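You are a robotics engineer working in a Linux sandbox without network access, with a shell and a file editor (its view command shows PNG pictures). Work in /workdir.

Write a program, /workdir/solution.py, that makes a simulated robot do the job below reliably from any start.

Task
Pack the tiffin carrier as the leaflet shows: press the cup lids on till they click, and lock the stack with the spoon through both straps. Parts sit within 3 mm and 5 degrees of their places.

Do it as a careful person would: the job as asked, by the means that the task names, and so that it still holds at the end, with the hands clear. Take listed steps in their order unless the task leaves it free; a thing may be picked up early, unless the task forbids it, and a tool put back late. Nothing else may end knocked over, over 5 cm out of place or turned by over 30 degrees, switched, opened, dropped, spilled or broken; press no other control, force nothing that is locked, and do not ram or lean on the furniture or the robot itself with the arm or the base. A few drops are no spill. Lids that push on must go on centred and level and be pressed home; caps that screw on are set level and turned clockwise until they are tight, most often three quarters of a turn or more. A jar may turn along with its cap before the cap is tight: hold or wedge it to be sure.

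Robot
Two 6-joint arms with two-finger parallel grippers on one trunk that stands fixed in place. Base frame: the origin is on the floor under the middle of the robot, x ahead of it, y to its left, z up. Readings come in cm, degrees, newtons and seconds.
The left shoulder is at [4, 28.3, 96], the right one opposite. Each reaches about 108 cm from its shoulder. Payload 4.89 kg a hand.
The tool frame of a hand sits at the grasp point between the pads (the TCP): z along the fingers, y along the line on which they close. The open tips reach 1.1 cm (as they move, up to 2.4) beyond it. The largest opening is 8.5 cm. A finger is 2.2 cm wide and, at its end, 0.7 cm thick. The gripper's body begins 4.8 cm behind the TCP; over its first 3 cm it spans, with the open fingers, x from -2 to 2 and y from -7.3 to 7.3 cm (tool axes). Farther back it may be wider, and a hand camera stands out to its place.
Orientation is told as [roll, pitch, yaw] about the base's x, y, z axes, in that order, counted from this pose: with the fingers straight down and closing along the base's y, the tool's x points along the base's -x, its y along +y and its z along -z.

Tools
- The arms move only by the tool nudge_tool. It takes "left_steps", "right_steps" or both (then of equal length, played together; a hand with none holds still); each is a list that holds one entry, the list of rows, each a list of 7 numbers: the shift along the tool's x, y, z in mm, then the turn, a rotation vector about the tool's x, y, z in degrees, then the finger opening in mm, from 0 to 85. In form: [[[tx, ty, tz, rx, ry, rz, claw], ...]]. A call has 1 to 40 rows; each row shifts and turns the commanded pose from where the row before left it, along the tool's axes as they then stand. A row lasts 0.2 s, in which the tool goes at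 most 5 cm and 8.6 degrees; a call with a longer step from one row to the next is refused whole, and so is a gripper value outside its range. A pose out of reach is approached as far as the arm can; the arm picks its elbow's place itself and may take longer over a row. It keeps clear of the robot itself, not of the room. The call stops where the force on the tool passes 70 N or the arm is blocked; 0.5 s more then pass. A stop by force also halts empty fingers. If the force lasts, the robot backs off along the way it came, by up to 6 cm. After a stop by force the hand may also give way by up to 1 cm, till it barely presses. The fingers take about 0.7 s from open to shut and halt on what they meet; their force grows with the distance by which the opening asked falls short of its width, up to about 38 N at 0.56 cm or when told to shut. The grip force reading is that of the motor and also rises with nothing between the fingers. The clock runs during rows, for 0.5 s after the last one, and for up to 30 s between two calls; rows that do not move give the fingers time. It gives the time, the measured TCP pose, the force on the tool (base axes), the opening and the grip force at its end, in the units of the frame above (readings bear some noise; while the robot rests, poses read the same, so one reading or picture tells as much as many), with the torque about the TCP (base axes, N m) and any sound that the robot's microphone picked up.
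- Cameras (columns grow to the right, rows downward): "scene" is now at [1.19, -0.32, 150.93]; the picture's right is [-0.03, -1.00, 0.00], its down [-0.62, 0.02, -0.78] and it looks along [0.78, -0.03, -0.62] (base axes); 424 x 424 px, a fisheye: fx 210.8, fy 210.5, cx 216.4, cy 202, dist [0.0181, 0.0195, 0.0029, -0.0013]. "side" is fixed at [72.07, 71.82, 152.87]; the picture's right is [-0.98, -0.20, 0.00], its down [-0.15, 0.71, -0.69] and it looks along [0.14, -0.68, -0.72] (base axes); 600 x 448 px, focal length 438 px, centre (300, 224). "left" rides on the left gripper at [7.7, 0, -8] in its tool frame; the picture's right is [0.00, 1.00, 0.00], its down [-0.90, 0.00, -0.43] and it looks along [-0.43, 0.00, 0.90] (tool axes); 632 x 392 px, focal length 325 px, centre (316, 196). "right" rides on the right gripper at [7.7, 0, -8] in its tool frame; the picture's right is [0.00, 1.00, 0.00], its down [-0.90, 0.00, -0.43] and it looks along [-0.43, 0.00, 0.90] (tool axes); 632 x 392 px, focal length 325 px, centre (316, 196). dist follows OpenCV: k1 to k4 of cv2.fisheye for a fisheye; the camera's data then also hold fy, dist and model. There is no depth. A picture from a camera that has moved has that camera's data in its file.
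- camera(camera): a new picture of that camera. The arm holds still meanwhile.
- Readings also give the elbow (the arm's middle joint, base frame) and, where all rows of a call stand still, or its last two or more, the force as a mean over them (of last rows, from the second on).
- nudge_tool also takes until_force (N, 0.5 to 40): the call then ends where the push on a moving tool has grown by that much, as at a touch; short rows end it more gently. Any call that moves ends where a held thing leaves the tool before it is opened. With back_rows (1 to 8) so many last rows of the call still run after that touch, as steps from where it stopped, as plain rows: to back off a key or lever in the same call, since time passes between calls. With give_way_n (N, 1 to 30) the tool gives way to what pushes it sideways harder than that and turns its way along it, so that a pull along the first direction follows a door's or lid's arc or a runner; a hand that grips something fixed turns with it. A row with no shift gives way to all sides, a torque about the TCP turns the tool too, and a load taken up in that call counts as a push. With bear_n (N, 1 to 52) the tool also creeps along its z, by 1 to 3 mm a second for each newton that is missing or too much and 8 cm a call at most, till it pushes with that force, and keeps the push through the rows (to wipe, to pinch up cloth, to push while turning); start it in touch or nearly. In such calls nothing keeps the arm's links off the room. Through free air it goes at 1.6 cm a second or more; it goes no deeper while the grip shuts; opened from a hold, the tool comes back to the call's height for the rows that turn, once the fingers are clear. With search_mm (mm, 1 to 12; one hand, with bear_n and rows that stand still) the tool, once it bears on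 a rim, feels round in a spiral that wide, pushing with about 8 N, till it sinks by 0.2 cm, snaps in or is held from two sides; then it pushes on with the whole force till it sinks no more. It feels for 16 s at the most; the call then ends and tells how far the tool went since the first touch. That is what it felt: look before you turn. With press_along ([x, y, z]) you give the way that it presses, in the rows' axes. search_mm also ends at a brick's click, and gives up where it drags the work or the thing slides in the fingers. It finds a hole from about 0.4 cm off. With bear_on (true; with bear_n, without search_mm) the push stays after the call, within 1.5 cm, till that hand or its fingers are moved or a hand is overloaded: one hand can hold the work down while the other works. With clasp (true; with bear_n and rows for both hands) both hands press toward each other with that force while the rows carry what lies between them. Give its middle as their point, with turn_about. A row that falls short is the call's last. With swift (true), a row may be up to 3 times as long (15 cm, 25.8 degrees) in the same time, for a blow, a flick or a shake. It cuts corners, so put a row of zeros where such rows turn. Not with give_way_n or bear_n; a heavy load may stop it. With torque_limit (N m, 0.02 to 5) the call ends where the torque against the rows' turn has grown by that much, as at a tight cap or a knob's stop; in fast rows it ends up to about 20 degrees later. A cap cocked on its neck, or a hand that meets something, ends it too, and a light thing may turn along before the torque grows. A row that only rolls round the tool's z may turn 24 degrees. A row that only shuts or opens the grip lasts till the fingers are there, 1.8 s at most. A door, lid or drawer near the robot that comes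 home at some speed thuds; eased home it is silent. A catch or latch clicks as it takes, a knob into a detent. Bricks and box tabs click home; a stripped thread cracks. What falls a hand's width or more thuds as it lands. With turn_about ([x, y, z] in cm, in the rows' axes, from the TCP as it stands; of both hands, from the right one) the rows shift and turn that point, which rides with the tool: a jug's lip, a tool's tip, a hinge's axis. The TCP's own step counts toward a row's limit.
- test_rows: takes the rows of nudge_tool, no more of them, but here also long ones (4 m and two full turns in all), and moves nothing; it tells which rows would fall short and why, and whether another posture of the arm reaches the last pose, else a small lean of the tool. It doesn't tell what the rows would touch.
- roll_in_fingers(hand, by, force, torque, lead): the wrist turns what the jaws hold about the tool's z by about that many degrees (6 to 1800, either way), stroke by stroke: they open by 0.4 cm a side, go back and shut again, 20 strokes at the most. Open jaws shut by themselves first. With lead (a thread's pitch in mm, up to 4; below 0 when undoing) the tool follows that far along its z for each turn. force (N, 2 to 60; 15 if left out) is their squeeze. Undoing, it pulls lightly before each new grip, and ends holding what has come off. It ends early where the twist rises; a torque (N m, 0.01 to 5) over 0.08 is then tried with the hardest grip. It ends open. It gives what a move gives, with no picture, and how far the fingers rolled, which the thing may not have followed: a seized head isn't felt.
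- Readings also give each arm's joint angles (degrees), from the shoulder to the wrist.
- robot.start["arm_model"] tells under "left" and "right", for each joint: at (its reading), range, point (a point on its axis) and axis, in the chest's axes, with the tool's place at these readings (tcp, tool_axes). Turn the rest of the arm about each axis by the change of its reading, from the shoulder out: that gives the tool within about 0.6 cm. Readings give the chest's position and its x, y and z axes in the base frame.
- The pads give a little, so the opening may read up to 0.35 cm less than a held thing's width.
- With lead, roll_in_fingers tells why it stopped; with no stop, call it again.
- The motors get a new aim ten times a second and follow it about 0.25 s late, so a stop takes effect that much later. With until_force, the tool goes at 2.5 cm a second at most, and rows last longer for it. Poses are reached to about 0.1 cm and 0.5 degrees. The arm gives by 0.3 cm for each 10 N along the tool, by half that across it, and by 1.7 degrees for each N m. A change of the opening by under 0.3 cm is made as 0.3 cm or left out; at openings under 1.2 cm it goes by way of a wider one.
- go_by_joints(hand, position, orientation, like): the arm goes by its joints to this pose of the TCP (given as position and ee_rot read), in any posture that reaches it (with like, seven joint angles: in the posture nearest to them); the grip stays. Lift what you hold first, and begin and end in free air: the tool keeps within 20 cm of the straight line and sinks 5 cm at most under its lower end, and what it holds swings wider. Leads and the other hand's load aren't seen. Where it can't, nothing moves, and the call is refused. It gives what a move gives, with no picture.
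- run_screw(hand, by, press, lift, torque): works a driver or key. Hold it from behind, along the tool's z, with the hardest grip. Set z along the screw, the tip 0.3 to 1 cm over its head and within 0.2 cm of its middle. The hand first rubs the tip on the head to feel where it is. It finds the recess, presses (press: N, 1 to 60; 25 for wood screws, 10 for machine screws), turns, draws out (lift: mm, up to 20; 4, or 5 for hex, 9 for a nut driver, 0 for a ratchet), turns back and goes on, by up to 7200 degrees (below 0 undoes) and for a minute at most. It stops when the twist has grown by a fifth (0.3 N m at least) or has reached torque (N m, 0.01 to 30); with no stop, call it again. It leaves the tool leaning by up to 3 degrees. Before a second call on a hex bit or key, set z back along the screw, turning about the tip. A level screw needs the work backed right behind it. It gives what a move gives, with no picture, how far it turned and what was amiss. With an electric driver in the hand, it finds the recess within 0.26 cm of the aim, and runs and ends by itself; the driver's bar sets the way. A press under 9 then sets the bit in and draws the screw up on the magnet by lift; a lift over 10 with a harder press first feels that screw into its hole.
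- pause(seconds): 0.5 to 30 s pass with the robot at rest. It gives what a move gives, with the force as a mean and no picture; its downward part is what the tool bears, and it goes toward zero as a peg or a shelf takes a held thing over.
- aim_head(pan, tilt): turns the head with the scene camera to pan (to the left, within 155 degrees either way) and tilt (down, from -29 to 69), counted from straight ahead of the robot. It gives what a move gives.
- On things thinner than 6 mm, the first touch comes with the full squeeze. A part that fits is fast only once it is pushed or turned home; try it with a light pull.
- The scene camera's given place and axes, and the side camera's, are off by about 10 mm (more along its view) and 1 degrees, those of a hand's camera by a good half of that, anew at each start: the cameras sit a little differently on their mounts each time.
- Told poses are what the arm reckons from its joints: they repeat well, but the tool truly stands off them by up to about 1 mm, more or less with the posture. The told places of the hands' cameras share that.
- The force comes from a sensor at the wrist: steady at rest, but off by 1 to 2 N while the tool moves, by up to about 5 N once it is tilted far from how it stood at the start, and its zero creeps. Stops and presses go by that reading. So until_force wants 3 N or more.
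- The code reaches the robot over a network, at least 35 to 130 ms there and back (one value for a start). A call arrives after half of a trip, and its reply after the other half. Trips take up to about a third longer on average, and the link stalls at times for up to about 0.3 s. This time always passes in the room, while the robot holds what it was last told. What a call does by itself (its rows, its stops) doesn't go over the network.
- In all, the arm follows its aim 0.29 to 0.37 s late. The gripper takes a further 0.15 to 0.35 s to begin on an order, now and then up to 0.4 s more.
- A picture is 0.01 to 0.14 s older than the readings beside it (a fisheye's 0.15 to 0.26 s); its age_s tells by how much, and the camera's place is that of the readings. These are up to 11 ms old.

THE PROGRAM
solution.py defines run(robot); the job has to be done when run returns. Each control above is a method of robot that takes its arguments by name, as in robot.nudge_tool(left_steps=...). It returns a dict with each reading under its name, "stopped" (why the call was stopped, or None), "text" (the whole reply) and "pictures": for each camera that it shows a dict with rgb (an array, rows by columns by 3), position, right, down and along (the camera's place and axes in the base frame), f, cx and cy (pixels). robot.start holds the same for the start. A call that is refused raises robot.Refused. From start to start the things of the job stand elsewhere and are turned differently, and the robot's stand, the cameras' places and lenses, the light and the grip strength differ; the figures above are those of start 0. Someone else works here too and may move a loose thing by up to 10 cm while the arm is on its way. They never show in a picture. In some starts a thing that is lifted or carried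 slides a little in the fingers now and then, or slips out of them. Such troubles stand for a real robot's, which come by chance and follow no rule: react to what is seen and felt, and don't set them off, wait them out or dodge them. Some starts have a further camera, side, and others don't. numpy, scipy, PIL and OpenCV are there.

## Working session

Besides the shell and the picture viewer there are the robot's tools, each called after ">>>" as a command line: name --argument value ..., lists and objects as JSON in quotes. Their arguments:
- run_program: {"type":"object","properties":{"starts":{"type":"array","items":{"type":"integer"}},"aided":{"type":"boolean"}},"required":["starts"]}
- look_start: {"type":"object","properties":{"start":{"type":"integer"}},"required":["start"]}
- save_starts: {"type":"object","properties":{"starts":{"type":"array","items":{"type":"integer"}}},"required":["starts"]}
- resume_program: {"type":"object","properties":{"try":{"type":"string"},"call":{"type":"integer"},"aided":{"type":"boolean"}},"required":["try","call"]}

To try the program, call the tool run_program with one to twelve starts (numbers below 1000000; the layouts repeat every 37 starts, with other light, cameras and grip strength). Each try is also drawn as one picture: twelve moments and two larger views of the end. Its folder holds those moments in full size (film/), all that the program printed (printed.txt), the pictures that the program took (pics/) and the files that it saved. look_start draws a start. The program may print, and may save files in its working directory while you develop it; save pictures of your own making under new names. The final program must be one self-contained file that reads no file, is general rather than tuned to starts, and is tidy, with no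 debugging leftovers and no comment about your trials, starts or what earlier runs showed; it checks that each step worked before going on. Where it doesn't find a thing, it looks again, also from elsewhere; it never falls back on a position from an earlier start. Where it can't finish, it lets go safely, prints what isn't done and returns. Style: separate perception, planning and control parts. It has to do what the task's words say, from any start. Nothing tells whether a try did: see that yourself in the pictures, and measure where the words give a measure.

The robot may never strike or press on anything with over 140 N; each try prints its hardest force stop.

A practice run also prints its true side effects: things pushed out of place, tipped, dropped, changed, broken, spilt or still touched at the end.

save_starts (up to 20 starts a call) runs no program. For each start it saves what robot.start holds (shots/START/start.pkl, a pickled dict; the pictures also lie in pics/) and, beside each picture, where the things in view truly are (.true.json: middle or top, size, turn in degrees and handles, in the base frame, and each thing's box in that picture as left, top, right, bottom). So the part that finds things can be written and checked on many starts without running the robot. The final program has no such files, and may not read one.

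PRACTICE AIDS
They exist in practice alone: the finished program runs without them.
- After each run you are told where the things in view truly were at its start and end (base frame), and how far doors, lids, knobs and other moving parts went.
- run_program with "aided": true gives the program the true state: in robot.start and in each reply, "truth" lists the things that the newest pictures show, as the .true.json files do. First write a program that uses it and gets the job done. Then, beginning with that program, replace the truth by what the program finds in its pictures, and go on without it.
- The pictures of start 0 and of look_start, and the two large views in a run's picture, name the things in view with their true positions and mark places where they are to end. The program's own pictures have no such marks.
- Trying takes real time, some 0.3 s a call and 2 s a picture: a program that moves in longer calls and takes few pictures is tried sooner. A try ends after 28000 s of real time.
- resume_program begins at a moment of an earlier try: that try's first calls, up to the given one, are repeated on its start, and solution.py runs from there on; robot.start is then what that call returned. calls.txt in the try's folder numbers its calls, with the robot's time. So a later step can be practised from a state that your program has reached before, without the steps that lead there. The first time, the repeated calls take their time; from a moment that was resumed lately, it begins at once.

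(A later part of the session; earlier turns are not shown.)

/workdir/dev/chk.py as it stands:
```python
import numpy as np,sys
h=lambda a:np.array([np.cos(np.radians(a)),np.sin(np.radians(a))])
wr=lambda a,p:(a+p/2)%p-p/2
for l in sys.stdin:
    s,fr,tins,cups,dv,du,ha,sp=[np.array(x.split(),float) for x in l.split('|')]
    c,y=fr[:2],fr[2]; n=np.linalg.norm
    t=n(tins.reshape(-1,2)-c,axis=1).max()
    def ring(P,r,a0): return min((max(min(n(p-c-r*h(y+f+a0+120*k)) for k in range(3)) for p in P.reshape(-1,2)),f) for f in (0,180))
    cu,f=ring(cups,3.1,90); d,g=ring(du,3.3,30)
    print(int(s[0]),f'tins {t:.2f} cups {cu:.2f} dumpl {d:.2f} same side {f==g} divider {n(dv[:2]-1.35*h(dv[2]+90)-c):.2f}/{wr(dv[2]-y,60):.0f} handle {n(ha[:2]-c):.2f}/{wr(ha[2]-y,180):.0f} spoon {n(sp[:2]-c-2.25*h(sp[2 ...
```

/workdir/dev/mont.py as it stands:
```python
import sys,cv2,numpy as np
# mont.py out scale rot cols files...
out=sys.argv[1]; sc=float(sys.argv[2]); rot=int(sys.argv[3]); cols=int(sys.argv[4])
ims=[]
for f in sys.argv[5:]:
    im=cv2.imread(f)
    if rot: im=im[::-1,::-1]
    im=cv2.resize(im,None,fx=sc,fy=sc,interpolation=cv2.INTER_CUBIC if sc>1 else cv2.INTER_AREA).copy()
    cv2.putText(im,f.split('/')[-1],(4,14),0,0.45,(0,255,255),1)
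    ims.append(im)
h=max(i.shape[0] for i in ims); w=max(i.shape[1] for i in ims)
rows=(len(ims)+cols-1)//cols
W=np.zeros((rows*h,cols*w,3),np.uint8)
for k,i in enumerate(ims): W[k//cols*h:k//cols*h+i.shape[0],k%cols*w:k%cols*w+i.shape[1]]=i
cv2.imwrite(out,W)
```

>>> run_program --starts '[232,241,242,243,244,245,246,247,248,249,250,252]'

```text
start 232: the program ran to its end; ended at 2346 s after 1022 calls; force stops 0; side effects: none; picture: runs/086_start232/film.png
truly, at the start (base frame, cm): tiffin frame middle [84.9, -2.6, 83.2], turned 122.0 degrees; deep tiffin tin middle [66.3, 14.8, 78.6], turned -172.0 degrees; tiffin cover middle [67.8, 33.1, 76.6], turned 49.0 degrees; flatbread tin middle [86.6, 41.2, 77.4], turned -43.0 degrees; relish cup middle [67.0, -20.5, 77.1], turned -164.0 degrees; tiffin divider middle [88.2, -50.8, 76.6], turned 123.0 degrees; fried dumpling middle [80.9, -21.0, 77.4], turned 90.0 degrees; relish cup middle [64.5, -32.7, 77.1], turned -177.0 degrees; deep tiffin tin middle [86.4, 19.3, 78.6], turned 91.0 degrees; fried dumpling middle [80.9, -27.8, 77.4], turned 130.0 degrees; tiffin handle middle [87.5, -26.5, 79.1], turned -90.0 degrees; relish cup middle [64.8, -42.7, 77.1], turned -146.0 degrees; fried dumpling middle [74.0, -36.3, 77.4], turned -59.0 degrees; locking spoon middle [93.3, -29.9, 76.7], turned -90.0 degrees; relish cup lid middle [74.4, -17.2, 76.0], turned -77.0 degrees; relish cup lid middle [73.7, -29.3, 76.7], turned 90.0 degrees
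truly, at the end (base frame, cm): tiffin frame middle [70.0, -3.5, 83.2], turned 90.0 degrees; deep tiffin tin middle [70.0, -3.5, 77.4], turned 128.0 degrees; tiffin cover middle [67.8, 33.1, 76.6], turned 49.0 degrees; flatbread tin middle [86.6, 41.2, 77.4], turned -43.0 degrees; tiffin divider middle [69.4, -4.8, 82.2], turned 150.0 degrees; fried dumpling middle [66.5, -4.3, 82.2], turned 72.0 degrees; relish cup middle [68.4, -0.7, 76.4], turned 129.0 degrees; deep tiffin tin middle [70.0, -3.5, 82.9], turned 55.0 degrees; fried dumpling middle [71.6, -0.7, 82.2], turned 161.0 degrees; tiffin handle middle [87.5, -26.5, 79.1], turned -90.0 degrees; relish cup middle [68.4, -6.2, 76.4], turned -71.0 degrees; fried dumpling middle [71.6, -6.4, 82.2], turned -108.0 degrees; locking spoon middle [93.3, -29.9, 76.7], turned -90.0 degrees; relish cup lid middle [68.4, -6.2, 78.6], turned -155.0 degrees; relish cup lid middle [73.0, -3.6, 78.6], turned 100.0 degrees; relish cup lid middle [68.4, -0.7, 78.6], turned 149.0 degrees
Setback: there is no clear way.
Setback: the dumpling slipped out of the fingers.
Setback: the hand touched something on its way to the dumpling.
Setback: the hand touched something on its way to the dumpling.
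Setback: the hand touched something on its way to the dumpling.
Setback: the hand touched something on its way to the dumpling.
Setback: the hand touched something on its way to the dumpling.
Setback: the hand touched something on its way to the dumpling.
Setback: the hand touched something on its way to the dumpling.
Setback: the hand touched something on its way to the dumpling.
Setback: the hand touched something on its way to the dumpling.
Setback: the hand touched something on its way to the dumpling.
Setback: the hand touched something on its way to the dumpling.
Setback: the hand touched something on its way to the dumpling.
Setback: the hand touched something on its way to the dumpling.
Setback: the hand touched something on its way to the dumpling.
Setback: the hand touched something on its way to the dumpling.
Setback: the hand touched something on its way to the dumpling.
Setback: the hand touched something on its way to the dumpling.
Setback: the hand touched something on its way to the dumpling.
Stopped: too many tries have failed. Not done: divider, dumpling 1, dumpling 2, dumpling 3, flatbread tin, cover, handle, spoon

start 241: the program ran to its end; ended at 1736 s after 807 calls; force stops 0; side effects: none; picture: runs/086_start241/film.png
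truly, at the start (base frame, cm): tiffin frame middle [86.7, -1.3, 83.2], turned -178.0 degrees; deep tiffin tin middle [69.1, 17.2, 78.6], turned 30.0 degrees; tiffin cover middle [70.4, 35.9, 76.6], turned 60.0 degrees; flatbread tin middle [94.0, 38.7, 77.4], turned 38.0 degrees; relish cup middle [65.4, -19.8, 77.1], turned -134.0 degrees; tiffin divider middle [82.3, -44.0, 77.4], turned -6.0 degrees; fried dumpling middle [80.7, -23.3, 77.4], turned 84.0 degrees; relish cup middle [64.9, -28.2, 77.1], turned -165.0 degrees; deep tiffin tin middle [87.1, 16.4, 78.6], turned 87.0 degrees; fried dumpling middle [91.4, -48.6, 77.4], turned -108.0 degrees; tiffin handle middle [86.6, -29.5, 79.1], turned -96.0 degrees; relish cup middle [71.4, -38.9, 77.1], turned 92.0 degrees; fried dumpling middle [79.2, -36.9, 77.4], turned 164.0 degrees; locking spoon middle [92.0, -33.6, 76.7], turned -96.0 degrees; relish cup lid middle [73.5, -23.1, 76.7], turned 84.0 degrees; relish cup lid middle [72.6, -30.8, 76.7], turned 84.0 degrees
truly, at the end (base frame, cm): tiffin frame middle [69.8, -5.1, 83.2], turned 90.0 degrees; deep tiffin tin middle [69.7, -5.1, 77.4], turned -36.0 degrees; tiffin cover middle [69.7, -5.0, 89.5], turned 24.0 degrees; flatbread tin middle [69.7, -5.0, 87.2], turned -48.0 degrees; relish cup middle [72.8, -5.1, 76.4], turned -140.0 degrees; tiffin divider middle [69.1, -3.9, 82.2], turned 30.0 degrees; fried dumpling middle [71.4, -2.2, 82.2], turned 144.0 degrees; relish cup middle [68.2, -2.4, 76.4], turned 135.0 degrees; deep tiffin tin middle [69.7, -5.1, 82.9], turned 59.0 degrees; fried dumpling middle [66.4, -5.0, 82.2], turned 3.0 degrees; tiffin handle middle [69.8, -5.0, 93.3], turned -90.0 degrees; relish cup middle [68.1, -7.8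, 76.4], turned 160.0 degrees; fried dumpling middle [71.4, -7.9, 82.2], turned 27.0 degrees; locking spoon middle [69.8, -7.2, 90.9], turned -89.0 degrees; relish cup lid middle [68.1, -7.8, 78.6], turned 152.0 degrees; relish cup lid middle [68.2, -2.4, 78.6], turned 12.0 degrees
Setback: the divider has slid in the fingers.
Setback: the dumpling slipped out of the fingers.
The carrier is packed and locked.

start 242: the program ran to its end; ended at 1516 s after 680 calls; force stops 0; side effects: none; picture: runs/086_start242/film.png
truly, at the start (base frame, cm): tiffin frame middle [79.7, -10.6, 83.2], turned -12.0 degrees; deep tiffin tin middle [69.9, 11.5, 78.6], turned 31.0 degrees; tiffin cover middle [69.8, 36.8, 76.6], turned 139.0 degrees; flatbread tin middle [89.7, 34.2, 77.4], turned 3.0 degrees; relish cup middle [66.0, -26.5, 77.1], turned 90.0 degrees; tiffin divider middle [84.7, -46.3, 77.4], turned 0.0 degrees; fried dumpling middle [80.9, -26.0, 77.4], turned 90.0 degrees; relish cup middle [65.4, -50.8, 77.1], turned 92.0 degrees; deep tiffin tin middle [86.6, 16.3, 78.6], turned 92.0 degrees; fried dumpling middle [65.9, -33.5, 77.4], turned 83.0 degrees; tiffin handle middle [87.5, -31.5, 79.1], turned -90.0 degrees; relish cup middle [65.8, -41.0, 77.1], turned -169.0 degrees; fried dumpling middle [80.9, -39.6, 77.4], turned 170.0 degrees; locking spoon middle [93.3, -34.9, 76.7], turned -90.0 degrees; relish cup lid middle [73.7, -26.5, 76.7], turned 90.0 degrees; relish cup lid middle [73.7, -34.3, 76.7], turned 90.0 degrees
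truly, at the end (base frame, cm): tiffin frame middle [70.1, -7.3, 83.2], turned -89.0 degrees; deep tiffin tin middle [70.1, -7.3, 77.4], turned -22.0 degrees; tiffin cover middle [70.1, -7.3, 89.5], turned 96.0 degrees; flatbread tin middle [70.1, -7.3, 87.2], turned -21.0 degrees; relish cup middle [73.2, -7.3, 76.4], turned 66.0 degrees; tiffin divider middle [69.5, -6.1, 82.2], turned 31.0 degrees; fried dumpling middle [67.0, -7.4, 82.2], turned 91.0 degrees; relish cup middle [68.6, -4.6, 76.4], turned 53.0 degrees; deep tiffin tin middle [70.2, -7.3, 82.9], turned 68.0 degrees; fried dumpling middle [71.9, -10.2, 82.2], turned 24.0 degrees; tiffin handle middle [70.2, -7.3, 93.3], turned 91.0 degrees; relish cup middle [68.6, -10.0, 76.4], turned -97.0 degrees; fried dumpling middle [71.7, -4.4, 82.2], turned -119.0 degrees; locking spoon middle [70.3, -9.5, 90.9], turned -89.0 degrees; relish cup lid middle [68.6, -4.6, 78.6], turned 21.0 degrees; relish cup lid middle [73.2, -7.3, 78.6], turned 126.0 degrees
The carrier is packed and locked.

start 243: the program ran to its end; ended at 1703 s after 744 calls; force stops 0; side effects: none; picture: runs/086_start243/film.png
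truly, at the start (base frame, cm): tiffin frame middle [79.7, -9.8, 83.2], turned -127.0 degrees; deep tiffin tin middle [69.5, 11.6, 78.6], turned -77.0 degrees; tiffin cover middle [66.6, 35.5, 76.6], turned -28.0 degrees; flatbread tin middle [91.9, 35.4, 77.4], turned -96.0 degrees; relish cup middle [71.2, -41.7, 77.1], turned 161.0 degrees; tiffin divider middle [76.7, -55.3, 76.5], turned -90.0 degrees; fried dumpling middle [80.9, -26.0, 77.4], turned 90.0 degrees; relish cup middle [66.0, -34.3, 77.1], turned 90.0 degrees; deep tiffin tin middle [87.2, 16.4, 78.6], turned 5.0 degrees; fried dumpling middle [80.9, -32.8, 77.4], turned 130.0 degrees; tiffin handle middle [87.5, -31.5, 79.1], turned -90.0 degrees; relish cup middle [66.1, -52.6, 77.1], turned -132.0 degrees; fried dumpling middle [80.9, -39.6, 77.4], turned 170.0 degrees; locking spoon middle [93.3, -35.0, 76.7], turned -90.0 degrees; relish cup lid middle [73.7, -26.5, 76.7], turned 90.0 degrees; relish cup lid middle [73.7, -34.3, 76.7], turned 90.0 degrees
truly, at the end (base frame, cm): tiffin frame middle [69.9, -6.8, 83.2], turned -88.0 degrees; deep tiffin tin middle [69.9, -6.8, 77.4], turned -136.0 degrees; tiffin cover middle [69.9, -6.7, 89.5], turned 24.0 degrees; flatbread tin middle [69.9, -6.8, 87.2], turned -154.0 degrees; relish cup middle [73.0, -6.7, 76.4], turned 176.0 degrees; tiffin divider middle [69.1, -5.6, 82.2], turned 32.0 degrees; fried dumpling middle [66.6, -6.9, 82.2], turned 92.0 degrees; relish cup middle [68.3, -4.1, 76.4], turned 23.0 degrees; deep tiffin tin middle [69.9, -6.8, 82.9], turned -14.0 degrees; fried dumpling middle [71.4, -3.9, 82.2], turned 163.0 degrees; tiffin handle middle [69.9, -6.9, 93.3], turned -88.0 degrees; relish cup middle [68.4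, -9.6, 76.4], turned -50.0 degrees; fried dumpling middle [71.6, -9.6, 82.2], turned 151.0 degrees; locking spoon middle [70.0, -9.1, 90.9], turned -88.0 degrees; relish cup lid middle [68.3, -4.1, 78.6], turned 13.0 degrees; relish cup lid middle [73.0, -6.7, 78.6], turned 140.0 degrees
Setback: the cup isn't where it was.
Setback: the handle slipped out of the fingers.
The carrier is packed and locked.

start 244: the program ran to its end; ended at 2171 s after 1053 calls; force stops 0; side effects: none; picture: runs/086_start244/film.png
truly, at the start (base frame, cm): tiffin frame middle [92.9, -6.8, 83.2], turned 105.0 degrees; deep tiffin tin middle [75.6, 5.9, 78.6], turned -108.0 degrees; tiffin cover middle [73.5, 34.3, 76.4], turned 109.0 degrees; flatbread tin middle [94.2, 29.9, 77.4], turned -111.0 degrees; relish cup middle [71.2, -49.0, 77.1], turned -179.0 degrees; tiffin divider middle [82.9, -56.4, 76.5], turned 154.0 degrees; fried dumpling middle [76.6, -16.3, 75.9], turned -6.0 degrees; relish cup middle [70.0, -21.9, 76.4], turned 28.0 degrees; deep tiffin tin middle [90.7, 10.9, 78.6], turned 91.0 degrees; fried dumpling middle [69.9, -31.8, 77.4], turned -174.0 degrees; tiffin handle middle [92.5, -31.5, 79.1], turned -90.0 degrees; relish cup middle [71.0, -42.1, 77.1], turned 90.0 degrees; fried dumpling middle [85.9, -39.6, 77.4], turned 170.0 degrees; locking spoon middle [98.3, -35.0, 76.7], turned -90.0 degrees; relish cup lid middle [97.2, -52.5, 76.7], turned -139.0 degrees; relish cup lid middle [78.0, -30.6, 76.7], turned -60.0 degrees
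truly, at the end (base frame, cm): tiffin frame middle [81.7, -6.9, 83.2], turned 92.0 degrees; deep tiffin tin middle [81.7, -7.0, 77.4], turned 162.0 degrees; tiffin cover middle [81.7, -7.0, 89.5], turned 71.0 degrees; flatbread tin middle [81.6, -6.9, 87.2], turned -118.0 degrees; relish cup middle [84.6, -6.9, 76.4], turned -121.0 degrees; tiffin divider middle [83.0, -7.0, 82.2], turned -87.0 degrees; fried dumpling middle [83.1, -4.1, 82.2], turned -13.0 degrees; relish cup middle [80.1, -4.4, 76.4], turned -91.0 degrees; deep tiffin tin middle [81.6, -7.0, 82.9], turned 93.0 degrees; fried dumpling middle [83.3, -9.6, 82.2], turned 133.0 degrees; tiffin handle middle [81.7, -6.9, 93.3], turned 92.0 degrees; relish cup middle [80.2, -9.7, 76.4], turned 172.0 degrees; fried dumpling middle [78.4, -7.1, 82.2], turned -178.0 degrees; locking spoon middle [81.7, -9.2, 90.9], turned -88.0 degrees; relish cup lid middle [80.2, -9.7, 78.6], turned 173.0 degrees; relish cup lid middle [84.6, -6.9, 78.6], turned -7.0 degrees
Setback: the lid slipped out of the fingers.
Setback: the dumpling had fallen over.
Setback: the dumpling had fallen over.
Setback: the dumpling had fallen over.
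Setback: the rolled dumpling slipped out of the fingers.
Setback: the dumpling had fallen over.
The carrier is packed and locked.

start 245: the program ran to its end; ended at 1561 s after 697 calls; force stops 0; side effects: none; picture: runs/086_start245/film.png
truly, at the start (base frame, cm): tiffin frame middle [84.7, -4.5, 83.2], turned -174.0 degrees; deep tiffin tin middle [67.4, 18.5, 78.6], turned 22.0 degrees; tiffin cover middle [69.4, 36.7, 76.6], turned 108.0 degrees; flatbread tin middle [89.8, 32.6, 77.4], turned -28.0 degrees; relish cup middle [64.6, -27.1, 77.1], turned 60.0 degrees; tiffin divider middle [84.5, -47.7, 77.4], turned -1.0 degrees; fried dumpling middle [80.9, -27.3, 77.4], turned 89.0 degrees; relish cup middle [65.9, -35.4, 77.1], turned 89.0 degrees; deep tiffin tin middle [87.6, 14.2, 78.6], turned 88.0 degrees; fried dumpling middle [80.9, -34.1, 77.4], turned 129.0 degrees; tiffin handle middle [87.5, -32.8, 79.1], turned -91.0 degrees; relish cup middle [65.9, -43.2, 77.1], turned 89.0 degrees; fried dumpling middle [70.0, -53.0, 77.4], turned 82.0 degrees; locking spoon middle [93.2, -36.4, 76.7], turned -91.0 degrees; relish cup lid middle [73.2, -23.4, 76.0], turned -29.0 degrees; relish cup lid middle [73.6, -35.5, 76.7], turned 89.0 degrees
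truly, at the end (base frame, cm): tiffin frame middle [70.8, -8.6, 83.2], turned 89.0 degrees; deep tiffin tin middle [70.8, -8.7, 77.4], turned -45.0 degrees; tiffin cover middle [70.7, -8.8, 89.5], turned 69.0 degrees; flatbread tin middle [70.8, -8.7, 87.2], turned -66.0 degrees; relish cup middle [74.0, -8.8, 76.4], turned 59.0 degrees; tiffin divider middle [70.0, -7.5, 82.2], turned 29.0 degrees; fried dumpling middle [72.5, -5.8, 82.2], turned 179.0 degrees; relish cup middle [69.3, -5.9, 76.4], turned 58.0 degrees; deep tiffin tin middle [70.7, -8.7, 82.9], turned 78.0 degrees; fried dumpling middle [67.5, -8.6, 82.2], turned 129.0 degrees; tiffin handle middle [70.8, -8.6, 93.3], turned 89.0 degrees; relish cup middle [69.2, -11.4, 76.4], turned 164.0 degrees; fried dumpling middle [72.3, -11.6, 82.2], turned 42.0 degrees; locking spoon middle [70.7, -11.0, 90.9], turned -90.0 degrees; relish cup lid middle [69.2, -11.4, 78.6], turned 144.0 degrees; relish cup lid middle [69.3, -5.9, 78.6], turned 29.0 degrees
The carrier is packed and locked.

start 246: the program ran to its end; ended at 1770 s after 761 calls; force stops 0; side effects: none; picture: runs/086_start246/film.png
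truly, at the start (base frame, cm): tiffin frame middle [83.0, -9.9, 83.2], turned -141.0 degrees; deep tiffin tin middle [78.2, 9.2, 78.6], turned 45.0 degrees; tiffin cover middle [85.9, 29.1, 76.6], turned 111.0 degrees; flatbread tin middle [103.3, 29.6, 77.4], turned -81.0 degrees; relish cup middle [74.6, -23.9, 77.1], turned -41.0 degrees; tiffin divider middle [93.8, -52.2, 77.4], turned 62.0 degrees; fried dumpling middle [74.9, -43.7, 77.4], turned -112.0 degrees; relish cup middle [76.0, -34.3, 77.1], turned 90.0 degrees; deep tiffin tin middle [96.1, 12.1, 78.6], turned 90.0 degrees; fried dumpling middle [90.9, -32.8, 77.4], turned 130.0 degrees; tiffin handle middle [97.5, -31.5, 79.1], turned -90.0 degrees; relish cup middle [80.7, -51.6, 77.1], turned -136.0 degrees; fried dumpling middle [90.9, -39.6, 77.4], turned 170.0 degrees; locking spoon middle [103.3, -35.0, 76.7], turned -90.0 degrees; relish cup lid middle [87.9, -24.8, 76.7], turned 142.0 degrees; relish cup lid middle [83.7, -34.3, 76.7], turned 90.0 degrees
truly, at the end (base frame, cm): tiffin frame middle [79.9, -9.4, 83.2], turned -89.0 degrees; deep tiffin tin middle [80.0, -9.4, 77.4], turned -41.0 degrees; tiffin cover middle [79.9, -9.4, 89.5], turned 134.0 degrees; flatbread tin middle [79.9, -9.4, 87.2], turned -87.0 degrees; relish cup middle [83.1, -9.3, 76.4], turned -44.0 degrees; tiffin divider middle [79.3, -10.6, 82.2], turned 151.0 degrees; fried dumpling middle [81.6, -12.3, 82.2], turned -162.0 degrees; relish cup middle [78.3, -6.8, 76.4], turned 38.0 degrees; deep tiffin tin middle [79.9, -9.4, 82.9], turned 67.0 degrees; fried dumpling middle [76.7, -9.5, 82.2], turned 137.0 degrees; tiffin handle middle [79.9, -9.4, 93.3], turned -89.0 degrees; relish cup middle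 [78.4, -12.2, 76.4], turned -49.0 degrees; fried dumpling middle [81.4, -6.6, 82.2], turned -85.0 degrees; locking spoon middle [80.0, -11.6, 90.9], turned -89.0 degrees; relish cup lid middle [78.4, -12.2, 78.6], turned 69.0 degrees; relish cup lid middle [78.3, -6.8, 78.6], turned 18.0 degrees
Setback: the divider slipped out of the fingers.
The carrier is packed and locked.

start 247: the program ran to its end; ended at 1615 s after 708 calls; force stops 0; side effects: none; picture: runs/086_start247/film.png
truly, at the start (base frame, cm): tiffin frame middle [87.6, -9.0, 83.2], turned 28.0 degrees; deep tiffin tin middle [69.6, 10.4, 78.6], turned 155.0 degrees; tiffin cover middle [71.0, 30.0, 76.6], turned -165.0 degrees; flatbread tin middle [92.0, 34.9, 77.4], turned 28.0 degrees; relish cup middle [71.4, -23.8, 77.1], turned -24.0 degrees; tiffin divider middle [89.7, -46.3, 77.4], turned 0.0 degrees; fried dumpling middle [85.9, -26.0, 77.4], turned 90.0 degrees; relish cup middle [71.0, -34.3, 77.1], turned 90.0 degrees; deep tiffin tin middle [91.1, 14.4, 78.6], turned -113.0 degrees; fried dumpling middle [85.9, -32.8, 77.4], turned 130.0 degrees; tiffin handle middle [92.5, -31.5, 79.1], turned -90.0 degrees; relish cup middle [71.0, -42.1, 77.1], turned 90.0 degrees; fried dumpling middle [69.8, -50.3, 77.4], turned -109.0 degrees; locking spoon middle [98.3, -35.0, 76.7], turned -90.0 degrees; relish cup lid middle [77.3, -52.4, 76.7], turned 168.0 degrees; relish cup lid middle [78.7, -34.3, 76.7], turned 90.0 degrees
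truly, at the end (base frame, cm): tiffin frame middle [74.7, -7.8, 83.2], turned 91.0 degrees; deep tiffin tin middle [74.8, -7.9, 77.4], turned 86.0 degrees; tiffin cover middle [74.7, -7.8, 89.5], turned -153.0 degrees; flatbread tin middle [74.7, -7.8, 87.2], turned -21.0 degrees; relish cup middle [77.7, -7.9, 76.4], turned -26.0 degrees; tiffin divider middle [74.0, -6.7, 82.2], turned 31.0 degrees; fried dumpling middle [71.4, -7.9, 82.2], turned 91.0 degrees; relish cup middle [73.2, -5.2, 76.4], turned 60.0 degrees; deep tiffin tin middle [74.8, -7.8, 82.9], turned -111.0 degrees; fried dumpling middle [76.4, -4.9, 82.2], turned 162.0 degrees; tiffin handle middle [74.7, -7.9, 93.3], turned 91.0 degrees; relish cup middle [73.2, -10.6, 76.4], turned 162.0 degrees; fried dumpling middle [76.5, -10.6, 82.2], turned -147.0 degrees; locking spoon middle [74.7, -10.0, 90.9], turned -89.0 degrees; relish cup lid middle [77.7, -7.9, 78.6], turned -168.0 degrees; relish cup lid middle [73.2, -10.6, 78.6], turned 162.0 degrees
Setback: the cup isn't where it was.
The carrier is packed and locked.

start 248: the program ran to its end; ended at 1810 s after 845 calls; force stops 0; side effects: none; picture: runs/086_start248/film.png
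truly, at the start (base frame, cm): tiffin frame middle [85.3, 2.0, 83.2], turned 98.0 degrees; deep tiffin tin middle [74.6, 22.1, 78.6], turned -142.0 degrees; tiffin cover middle [70.0, 42.9, 76.6], turned 53.0 degrees; flatbread tin middle [95.3, 47.4, 77.3], turned 135.0 degrees; relish cup middle [70.0, -17.8, 77.1], turned 73.0 degrees; tiffin divider middle [91.8, -45.3, 77.4], turned 159.0 degrees; fried dumpling middle [89.0, -7.9, 75.9], turned -62.0 degrees; relish cup middle [69.9, -24.3, 77.1], turned 87.0 degrees; deep tiffin tin middle [91.8, 24.0, 78.6], turned 87.0 degrees; fried dumpling middle [84.9, -23.6, 77.4], turned 127.0 degrees; tiffin handle middle [91.5, -22.7, 79.1], turned -93.0 degrees; relish cup middle [72.0, -42.3, 77.1], turned -161.0 degrees; fried dumpling middle [78.1, -33.7, 77.4], turned 60.0 degrees; locking spoon middle [97.1, -26.5, 76.7], turned -93.0 degrees; relish cup lid middle [78.0, -16.9, 76.7], turned 87.0 degrees; relish cup lid middle [77.6, -24.7, 76.7], turned 87.0 degrees
truly, at the end (base frame, cm): tiffin frame middle [74.8, 1.7, 83.2], turned 89.0 degrees; deep tiffin tin middle [74.8, 1.7, 77.4], turned 149.0 degrees; tiffin cover middle [74.8, 1.8, 89.5], turned 44.0 degrees; flatbread tin middle [74.7, 1.7, 87.2], turned 4.0 degrees; relish cup middle [77.8, 1.6, 76.4], turned 27.0 degrees; tiffin divider middle [76.1, 1.6, 82.2], turned -90.0 degrees; fried dumpling middle [71.4, 1.8, 82.2], turned 117.0 degrees; relish cup middle [73.3, 4.4, 76.4], turned 23.0 degrees; deep tiffin tin middle [74.7, 1.6, 82.9], turned 88.0 degrees; fried dumpling middle [76.4, 4.5, 82.2], turned -173.0 degrees; tiffin handle middle [74.9, 1.7, 93.3], turned -91.0 degrees; relish cup middle [73.2, -1.0, 76.4], turned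 -123.0 degrees; fried dumpling middle [76.3, -1.1, 82.2], turned -1.0 degrees; locking spoon middle [74.9, -0.5, 90.9], turned -91.0 degrees; relish cup lid middle [73.2, -1.0, 78.6], turned 3.0 degrees; relish cup lid middle [73.3, 4.4, 78.6], turned 2.0 degrees
Setback: the cup isn't where it was.
Setback: the dumpling had fallen over.
Setback: the dumpling had fallen over.
The carrier is packed and locked.

start 249: the program ran to its end; ended at 1678 s after 737 calls; force stops 0; side effects: none; picture: runs/086_start249/film.png
truly, at the start (base frame, cm): tiffin frame middle [80.0, -2.9, 83.2], turned -8.0 degrees; deep tiffin tin middle [73.9, 18.6, 78.6], turned 54.0 degrees; tiffin cover middle [71.0, 46.5, 76.5], turned 110.0 degrees; flatbread tin middle [92.5, 41.8, 77.4], turned -175.0 degrees; relish cup middle [70.1, -17.7, 77.1], turned 90.0 degrees; tiffin divider middle [88.8, -37.5, 77.4], turned 0.0 degrees; fried dumpling middle [85.0, -17.2, 77.4], turned 90.0 degrees; relish cup middle [70.1, -25.5, 77.1], turned 90.0 degrees; deep tiffin tin middle [92.5, 25.7, 78.6], turned 98.0 degrees; fried dumpling middle [85.0, -24.0, 77.4], turned 130.0 degrees; tiffin handle middle [91.6, -22.7, 79.1], turned -90.0 degrees; relish cup middle [71.6, -33.7, 77.1], turned -79.0 degrees; fried dumpling middle [85.0, -30.8, 77.4], turned 170.0 degrees; locking spoon middle [97.4, -26.1, 76.7], turned -90.0 degrees; relish cup lid middle [77.8, -17.7, 76.7], turned 90.0 degrees; relish cup lid middle [77.8, -25.5, 76.7], turned 90.0 degrees
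truly, at the end (base frame, cm): tiffin frame middle [74.7, 0.5, 83.2], turned 90.0 degrees; deep tiffin tin middle [74.7, 0.4, 77.4], turned -8.0 degrees; tiffin cover middle [74.7, 0.4, 89.5], turned 48.0 degrees; flatbread tin middle [74.8, 0.4, 87.2], turned 174.0 degrees; relish cup middle [77.7, 0.4, 76.4], turned 64.0 degrees; tiffin divider middle [74.1, 1.6, 82.2], turned 30.0 degrees; fried dumpling middle [76.3, -2.3, 82.2], turned -11.0 degrees; relish cup middle [73.1, 3.2, 76.4], turned 24.0 degrees; deep tiffin tin middle [74.7, 0.5, 82.9], turned 96.0 degrees; fried dumpling middle [76.4, 3.3, 82.2], turned -139.0 degrees; tiffin handle middle [74.8, 0.4, 93.3], turned -90.0 degrees; relish cup middle [73.1, -2.3, 76.4], turned -4.0 degrees; fried dumpling middle [71.4, 0.5, 82.2], turned 169.0 degrees; locking spoon middle [74.7, -1.8, 90.9], turned -90.0 degrees; relish cup lid middle [77.7, 0.4, 78.6], turned 122.0 degrees; relish cup lid middle [73.1, 3.2, 78.6], turned 164.0 degrees
Setback: the lid isn't where it was.
The carrier is packed and locked.

start 250: the program ran to its end; ended at 2203 s after 1087 calls; force stops 0; side effects: none; picture: runs/086_start250/film.png
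truly, at the start (base frame, cm): tiffin frame middle [78.2, -16.4, 83.2], turned -171.0 degrees; deep tiffin tin middle [71.9, 5.9, 78.6], turned 152.0 degrees; tiffin cover middle [73.2, 30.7, 76.6], turned 102.0 degrees; flatbread tin middle [91.2, 22.4, 77.4], turned -101.0 degrees; relish cup middle [73.8, -29.3, 76.5], turned 12.0 degrees; tiffin divider middle [94.8, -58.9, 77.4], turned 170.0 degrees; fried dumpling middle [76.9, -56.4, 77.4], turned -24.0 degrees; relish cup middle [69.7, -41.4, 77.1], turned 91.0 degrees; deep tiffin tin middle [90.8, 4.8, 78.6], turned -94.0 degrees; fried dumpling middle [84.6, -39.6, 77.4], turned 131.0 degrees; tiffin handle middle [91.1, -38.1, 79.1], turned -89.0 degrees; relish cup middle [69.9, -49.2, 77.1], turned 91.0 degrees; fried dumpling middle [84.7, -46.4, 77.4], turned 171.0 degrees; locking spoon middle [97.0, -41.5, 76.7], turned -89.0 degrees; relish cup lid middle [82.4, -31.3, 76.7], turned 27.0 degrees; relish cup lid middle [77.4, -41.3, 76.7], turned 91.0 degrees
truly, at the end (base frame, cm): tiffin frame middle [75.0, -13.9, 83.2], turned 89.0 degrees; deep tiffin tin middle [75.0, -13.9, 77.4], turned 66.0 degrees; tiffin cover middle [75.0, -14.0, 89.5], turned 126.0 degrees; flatbread tin middle [75.0, -14.0, 87.2], turned -87.0 degrees; relish cup middle [78.0, -13.9, 76.4], turned 120.0 degrees; tiffin divider middle [76.3, -14.0, 82.2], turned -91.0 degrees; fried dumpling middle [76.6, -16.9, 82.2], turned -65.0 degrees; relish cup middle [73.5, -11.2, 76.4], turned 59.0 degrees; deep tiffin tin middle [75.0, -14.0, 82.9], turned -91.0 degrees; fried dumpling middle [71.7, -13.9, 82.2], turned -141.0 degrees; tiffin handle middle [75.0, -14.0, 93.3], turned 88.0 degrees; relish cup middle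 [73.4, -16.6, 76.4], turned 170.0 degrees; fried dumpling middle [76.7, -11.1, 82.2], turned -119.0 degrees; locking spoon middle [75.0, -16.2, 90.9], turned -92.0 degrees; relish cup lid middle [73.5, -11.2, 78.6], turned -49.0 degrees; relish cup lid middle [78.0, -13.9, 78.6], turned 139.0 degrees
Setback: the cup had to be put where it can be gripped.
Setback: the dumpling slipped out of the fingers.
Setback: the dumpling had fallen over.
Setback: the dumpling had fallen over.
Setback: the dumpling had fallen over.
Setback: the dumpling had fallen over.
The carrier is packed and locked.

start 252: the program ran to its end; ended at 1567 s after 682 calls; force stops 0; side effects: none; picture: runs/086_start252/film.png
truly, at the start (base frame, cm): tiffin frame middle [89.5, 3.0, 83.2], turned 92.0 degrees; deep tiffin tin middle [70.3, 16.7, 78.6], turned -30.0 degrees; tiffin cover middle [74.3, 39.9, 76.6], turned 22.0 degrees; flatbread tin middle [93.9, 45.3, 77.4], turned 122.0 degrees; relish cup middle [69.6, -15.8, 77.1], turned 92.0 degrees; tiffin divider middle [89.0, -34.9, 77.4], turned 2.0 degrees; fried dumpling middle [85.3, -21.2, 77.4], turned 30.0 degrees; relish cup middle [69.9, -23.6, 77.1], turned 92.0 degrees; deep tiffin tin middle [94.1, 24.7, 78.6], turned 4.0 degrees; fried dumpling middle [78.1, -40.9, 77.4], turned -121.0 degrees; tiffin handle middle [91.3, -20.0, 79.1], turned -88.0 degrees; relish cup middle [70.2, -30.0, 77.1], turned -174.0 degrees; fried dumpling middle [85.0, -28.3, 77.4], turned 172.0 degrees; locking spoon middle [97.2, -23.3, 76.7], turned -88.0 degrees; relish cup lid middle [79.4, -13.1, 76.7], turned 166.0 degrees; relish cup lid middle [77.6, -23.3, 76.7], turned 92.0 degrees
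truly, at the end (base frame, cm): tiffin frame middle [76.1, 0.4, 83.2], turned 90.0 degrees; deep tiffin tin middle [76.1, 0.4, 77.4], turned -89.0 degrees; tiffin cover middle [76.1, 0.5, 89.5], turned -18.0 degrees; flatbread tin middle [76.1, 0.5, 87.2], turned 123.0 degrees; relish cup middle [79.2, 0.4, 76.4], turned 66.0 degrees; tiffin divider middle [75.4, 1.6, 82.2], turned 31.0 degrees; fried dumpling middle [72.9, 0.5, 82.2], turned 19.0 degrees; relish cup middle [74.4, 3.1, 76.4], turned -20.0 degrees; deep tiffin tin middle [76.2, 0.4, 82.9], turned -5.0 degrees; fried dumpling middle [77.7, -2.4, 82.2], turned -170.0 degrees; tiffin handle middle [76.1, 0.5, 93.3], turned -90.0 degrees; relish cup middle [74.6, -2.3, 76.4], turned -100.0 degrees; fried dumpling middle [77.7, 3.3, 82.2], turned -147.0 degrees; locking spoon middle [76.2, -1.7, 90.9], turned -90.0 degrees; relish cup lid middle [74.6, -2.3, 78.6], turned -120.0 degrees; relish cup lid middle [79.2, 0.4, 78.6], turned 125.0 degrees
The carrier is packed and locked.
```

```bash
cd /workdir; cp -r src src_086; cmp solution.py runs/086_start252/solution.py && echo same; python3 dev/chk.py <<'E'
241|69.8 -5.1 90|69.7 -5.1 69.7 -5.0 69.7 -5.0 69.7 -5.1|72.8 -5.1 68.2 -2.4 68.1 -7.8|69.1 -3.9 30|71.4 -2.2 66.4 -5.0 71.4 -7.9|69.8 -5.0 -90|69.8 -7.2 -89
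242|70.1 -7.3 -89|70.1 -7.3 70.1 -7.3 70.1 -7.3 70.2 -7.3|73.2 -7.3 68.6 -4.6 68.6 -10.0|69.5 -6.1 31|67.0 -7.4 71.9 -10.2 71.7 -4.4|70.2 -7.3 91|70.3 -9.5 -89
243|69.9 -6.8 -88|69.9 -6.8 69.9 -6.7 69.9 -6.8 69.9 -6.8|73.0 -6.7 68.3 -4.1 68.4 -9.6|69.1 -5.6 32|66.6 -6.9 71.4 -3.9 71.6 -9.6|69.9 -6.9 -88|70.0 -9.1 -88
244|81.7 -6.9 92|81.7 -7.0 81.7 -7.0 81.6 -6.9 81.6 -7.0|84.6 -6.9 80.1 -4.4 80.2 -9.7|83.0 -7.0 -87|83.1 -4.1 83.3 -9.6 78.4 -7.1|81.7 -6.9 92|81.7 -9.2 -88
245|70.8 -8.6 89|70.8 -8.7 70.7 -8.8 70.8 -8.7 70.7 -8.7|74.0 -8.8 69.3 -5.9 69.2 -11.4|70.0 -7.5 29|72.5 -5.8 67.5 -8.6 72.3 -11.6|70.8 -8.6 89|70.7 -11.0 -90
246|79.9 -9.4 -89|80.0 -9.4 79.9 -9.4 79.9 -9.4 79.9 -9.4|83.1 -9.3 78.3 -6.8 78.4 -12.2|79.3 -10.6 151|81.6 -12.3 76.7 -9.5 81.4 -6.6|79.9 -9.4 -89|80.0 -11.6 -89
247|74.7 -7.8 91|74.8 -7.9 74.7 -7.8 74.7 -7.8 74.8 -7.8|77.7 -7.9 73.2 -5.2 73.2 -10.6|74.0 -6.7 31|71.4 -7.9 76.4 -4.9 76.5 -10.6|74.7 -7.9 91|74.7 -10.0 -89
248|74.8 1.7 89|74.8 1.7 74.8 1.8 74.7 1.7 74.7 1.6|77.8 1.6 73.3 4.4 73.2 -1.0|76.1 1.6 -90|71.4 1.8 76.4 4.5 76.3 -1.1|74.9 1.7 -91|74.9 -0.5 -91
249|74.7 0.5 90|74.7 0.4 74.7 0.4 74.8 0.4 74.7 0.5|77.7 0.4 73.1 3.2 73.1 -2.3|74.1 1.6 30|76.3 -2.3 76.4 3.3 71.4 0.5|74.8 0.4 -90|74.7 -1.8 -90
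250|75.0 -13.9 89|75.0 -13.9 75.0 -14.0 75.0 -14.0 75.0 -14.0|78.0 -13.9 73.5 -11.2 73.4 -16.6|76.3 -14.0 -91|76.6 -16.9 71.7 -13.9 76.7 -11.1|75.0 -14.0 88|75.0 -16.2 -92
252|76.1 0.4 90|76.1 0.4 76.1 0.5 76.1 0.5 76.2 0.4|79.2 0.4 74.4 3.1 74.6 -2.3|75.4 1.6 31|72.9 0.5 77.7 -2.4 77.7 3.3|76.1 0.5 -90|76.2 -1.7 -90
232|70.0 -3.5 90|70.0 -3.5 70.0 -3.5|68.4 -0.7 68.4 -6.2 73.0 -3.6|69.4 -4.8 150|66.5 -4.3 71.6 -0.7 71.6 -6.4|70 -3.5 90|70 -5.75 -90
E
ls runs/086_start232/pics/*.png | xargs -n1 basename | sort -n | tail -130 | tr '\n' ' '; python3 dev/mont.py /tmp/m232c.png 0.6 0 4 $(ls runs/086_start232/pics/*.png | awk -F/ '{print $NF+0, $0}' | sort -n | tail -12 | cut -d' ' -f2)
```

```text
same
241 tins 0.14 cups 0.15 dumpl 0.14 same side True divider 0.04/0 handle 0.10/0 spoon 0.15/1
242 tins 0.10 cups 0.11 dumpl 0.20 same side True divider 0.10/0 handle 0.10/0 spoon 0.17/0
243 tins 0.10 cups 0.08 dumpl 0.05 same side True divider 0.10/0 handle 0.10/0 spoon 0.06/0
244 tins 0.14 cups 0.23 dumpl 0.19 same side True divider 0.18/1 handle 0.00/0 spoon 0.09/0
245 tins 0.22 cups 0.18 dumpl 0.15 same side True divider 0.17/0 handle 0.00/0 spoon 0.18/1
246 tins 0.10 cups 0.11 dumpl 0.13 same side True divider 0.06/0 handle 0.00/0 spoon 0.08/0
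247 tins 0.14 cups 0.18 dumpl 0.10 same side True divider 0.06/0 handle 0.10/0 spoon 0.06/0
248 tins 0.14 cups 0.11 dumpl 0.13 same side True divider 0.11/1 handle 0.10/0 spoon 0.15/0
249 tins 0.14 cups 0.14 dumpl 0.08 same side True divider 0.10/0 handle 0.14/0 spoon 0.05/0
250 tins 0.10 cups 0.11 dumpl 0.11 same side True divider 0.09/0 handle 0.10/-1 spoon 0.09/-1
252 tins 0.10 cups 0.15 dumpl 0.14 same side True divider 0.04/1 handle 0.10/0 spoon 0.18/0
232 tins 0.00 cups 0.14 dumpl 0.82 same side True divider 0.15/0 handle 0.00/0 spoon 0.00/0
770_right.png 772_right.png 774_right.png 777_right.png 779_right.png 781_right.png 783_right.png 785_right.png 787_right.png 789_right.png 795_right.png 797_right.png 799_right.png 802_right.png 804_right.png 806_right.png 808_right.png 810_right.png 812_right.png 814_right.png 819_right.png 821_right.png 823_right.png 826_right.png 828_right.png 830_right.png 833_right.png 835_right.png 837_right.png 839_right.png 844_right.png 846_right.png 848_right.png 851_right.png 853_right.png 855_right.png 857_right.png 859_right.png 861_right.png 863_right.png 868_right.png 871_right.png 873_right.png 876_right.png 878_right.png 880_right.png 882_right.png 884_right.png 886_right.png 888_right.png 893_right.png 895_right.png 897_right.png 900_right.png 902_right.png 904_right.png 906_right.png 908_right.png 910_right.png 912_right.png 918_right.png 920_right.png 922_right.png 925_right.png 927_right.png 929_right.png 931_right.png 933_right.png 935_right.png 937_right.png 942_right.png 944_right.png 946_right.png 949_right.png 951_right.png 953_right.png 955_right.png 957_right.png 959_right.png 962_right.png 967_right.png 969_right.png 971_right.png 974_right.png 976_right.png 978_right.png 980_right.png 982_right.png 984_right.png 986_right.png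 991_right.png 993_right.png 995_right.png 998_right.png 1000_right.png 1002_right.png 1004_right.png 1006_right.png 1008_right.png 1011_right.png 1016_right.png 1018_right.png 1020_right.png 1023_right.png 1025_right.png 1027_right.png 1029_right.png 1031_right.png 1033_right.png 1035_right.png 1040_right.png 1042_right.png 1044_right.png 1047_right.png 1049_right.png 1051_right.png 1053_right.png 1055_right.png 1057_right.png 1059_right.png 1065_right.png 1067_right.png 1069_right.png 1072_right.png 1074_right.png 1076_right.png 1078_right.png 1080_right.png 1082_right.png 1084_right.png 
```

View /tmp/m232c.png

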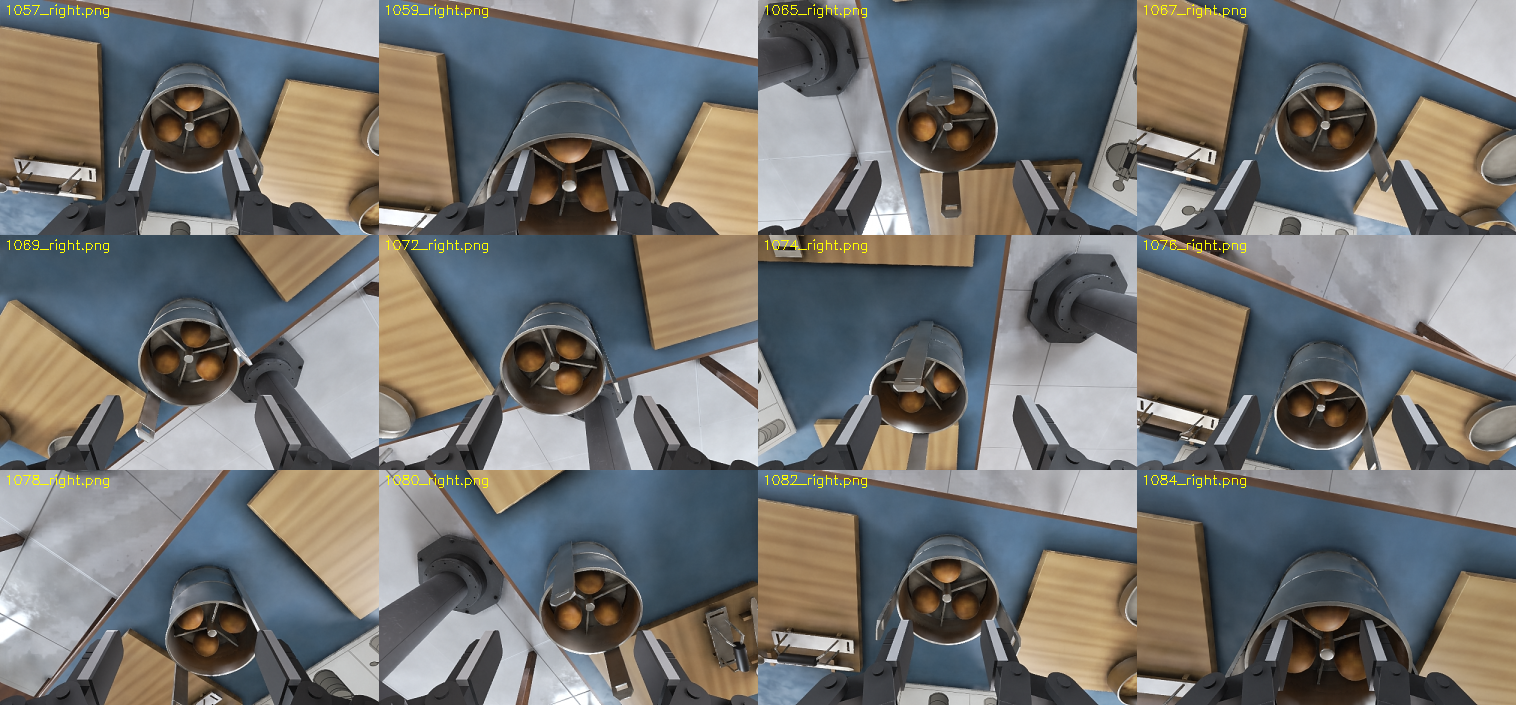

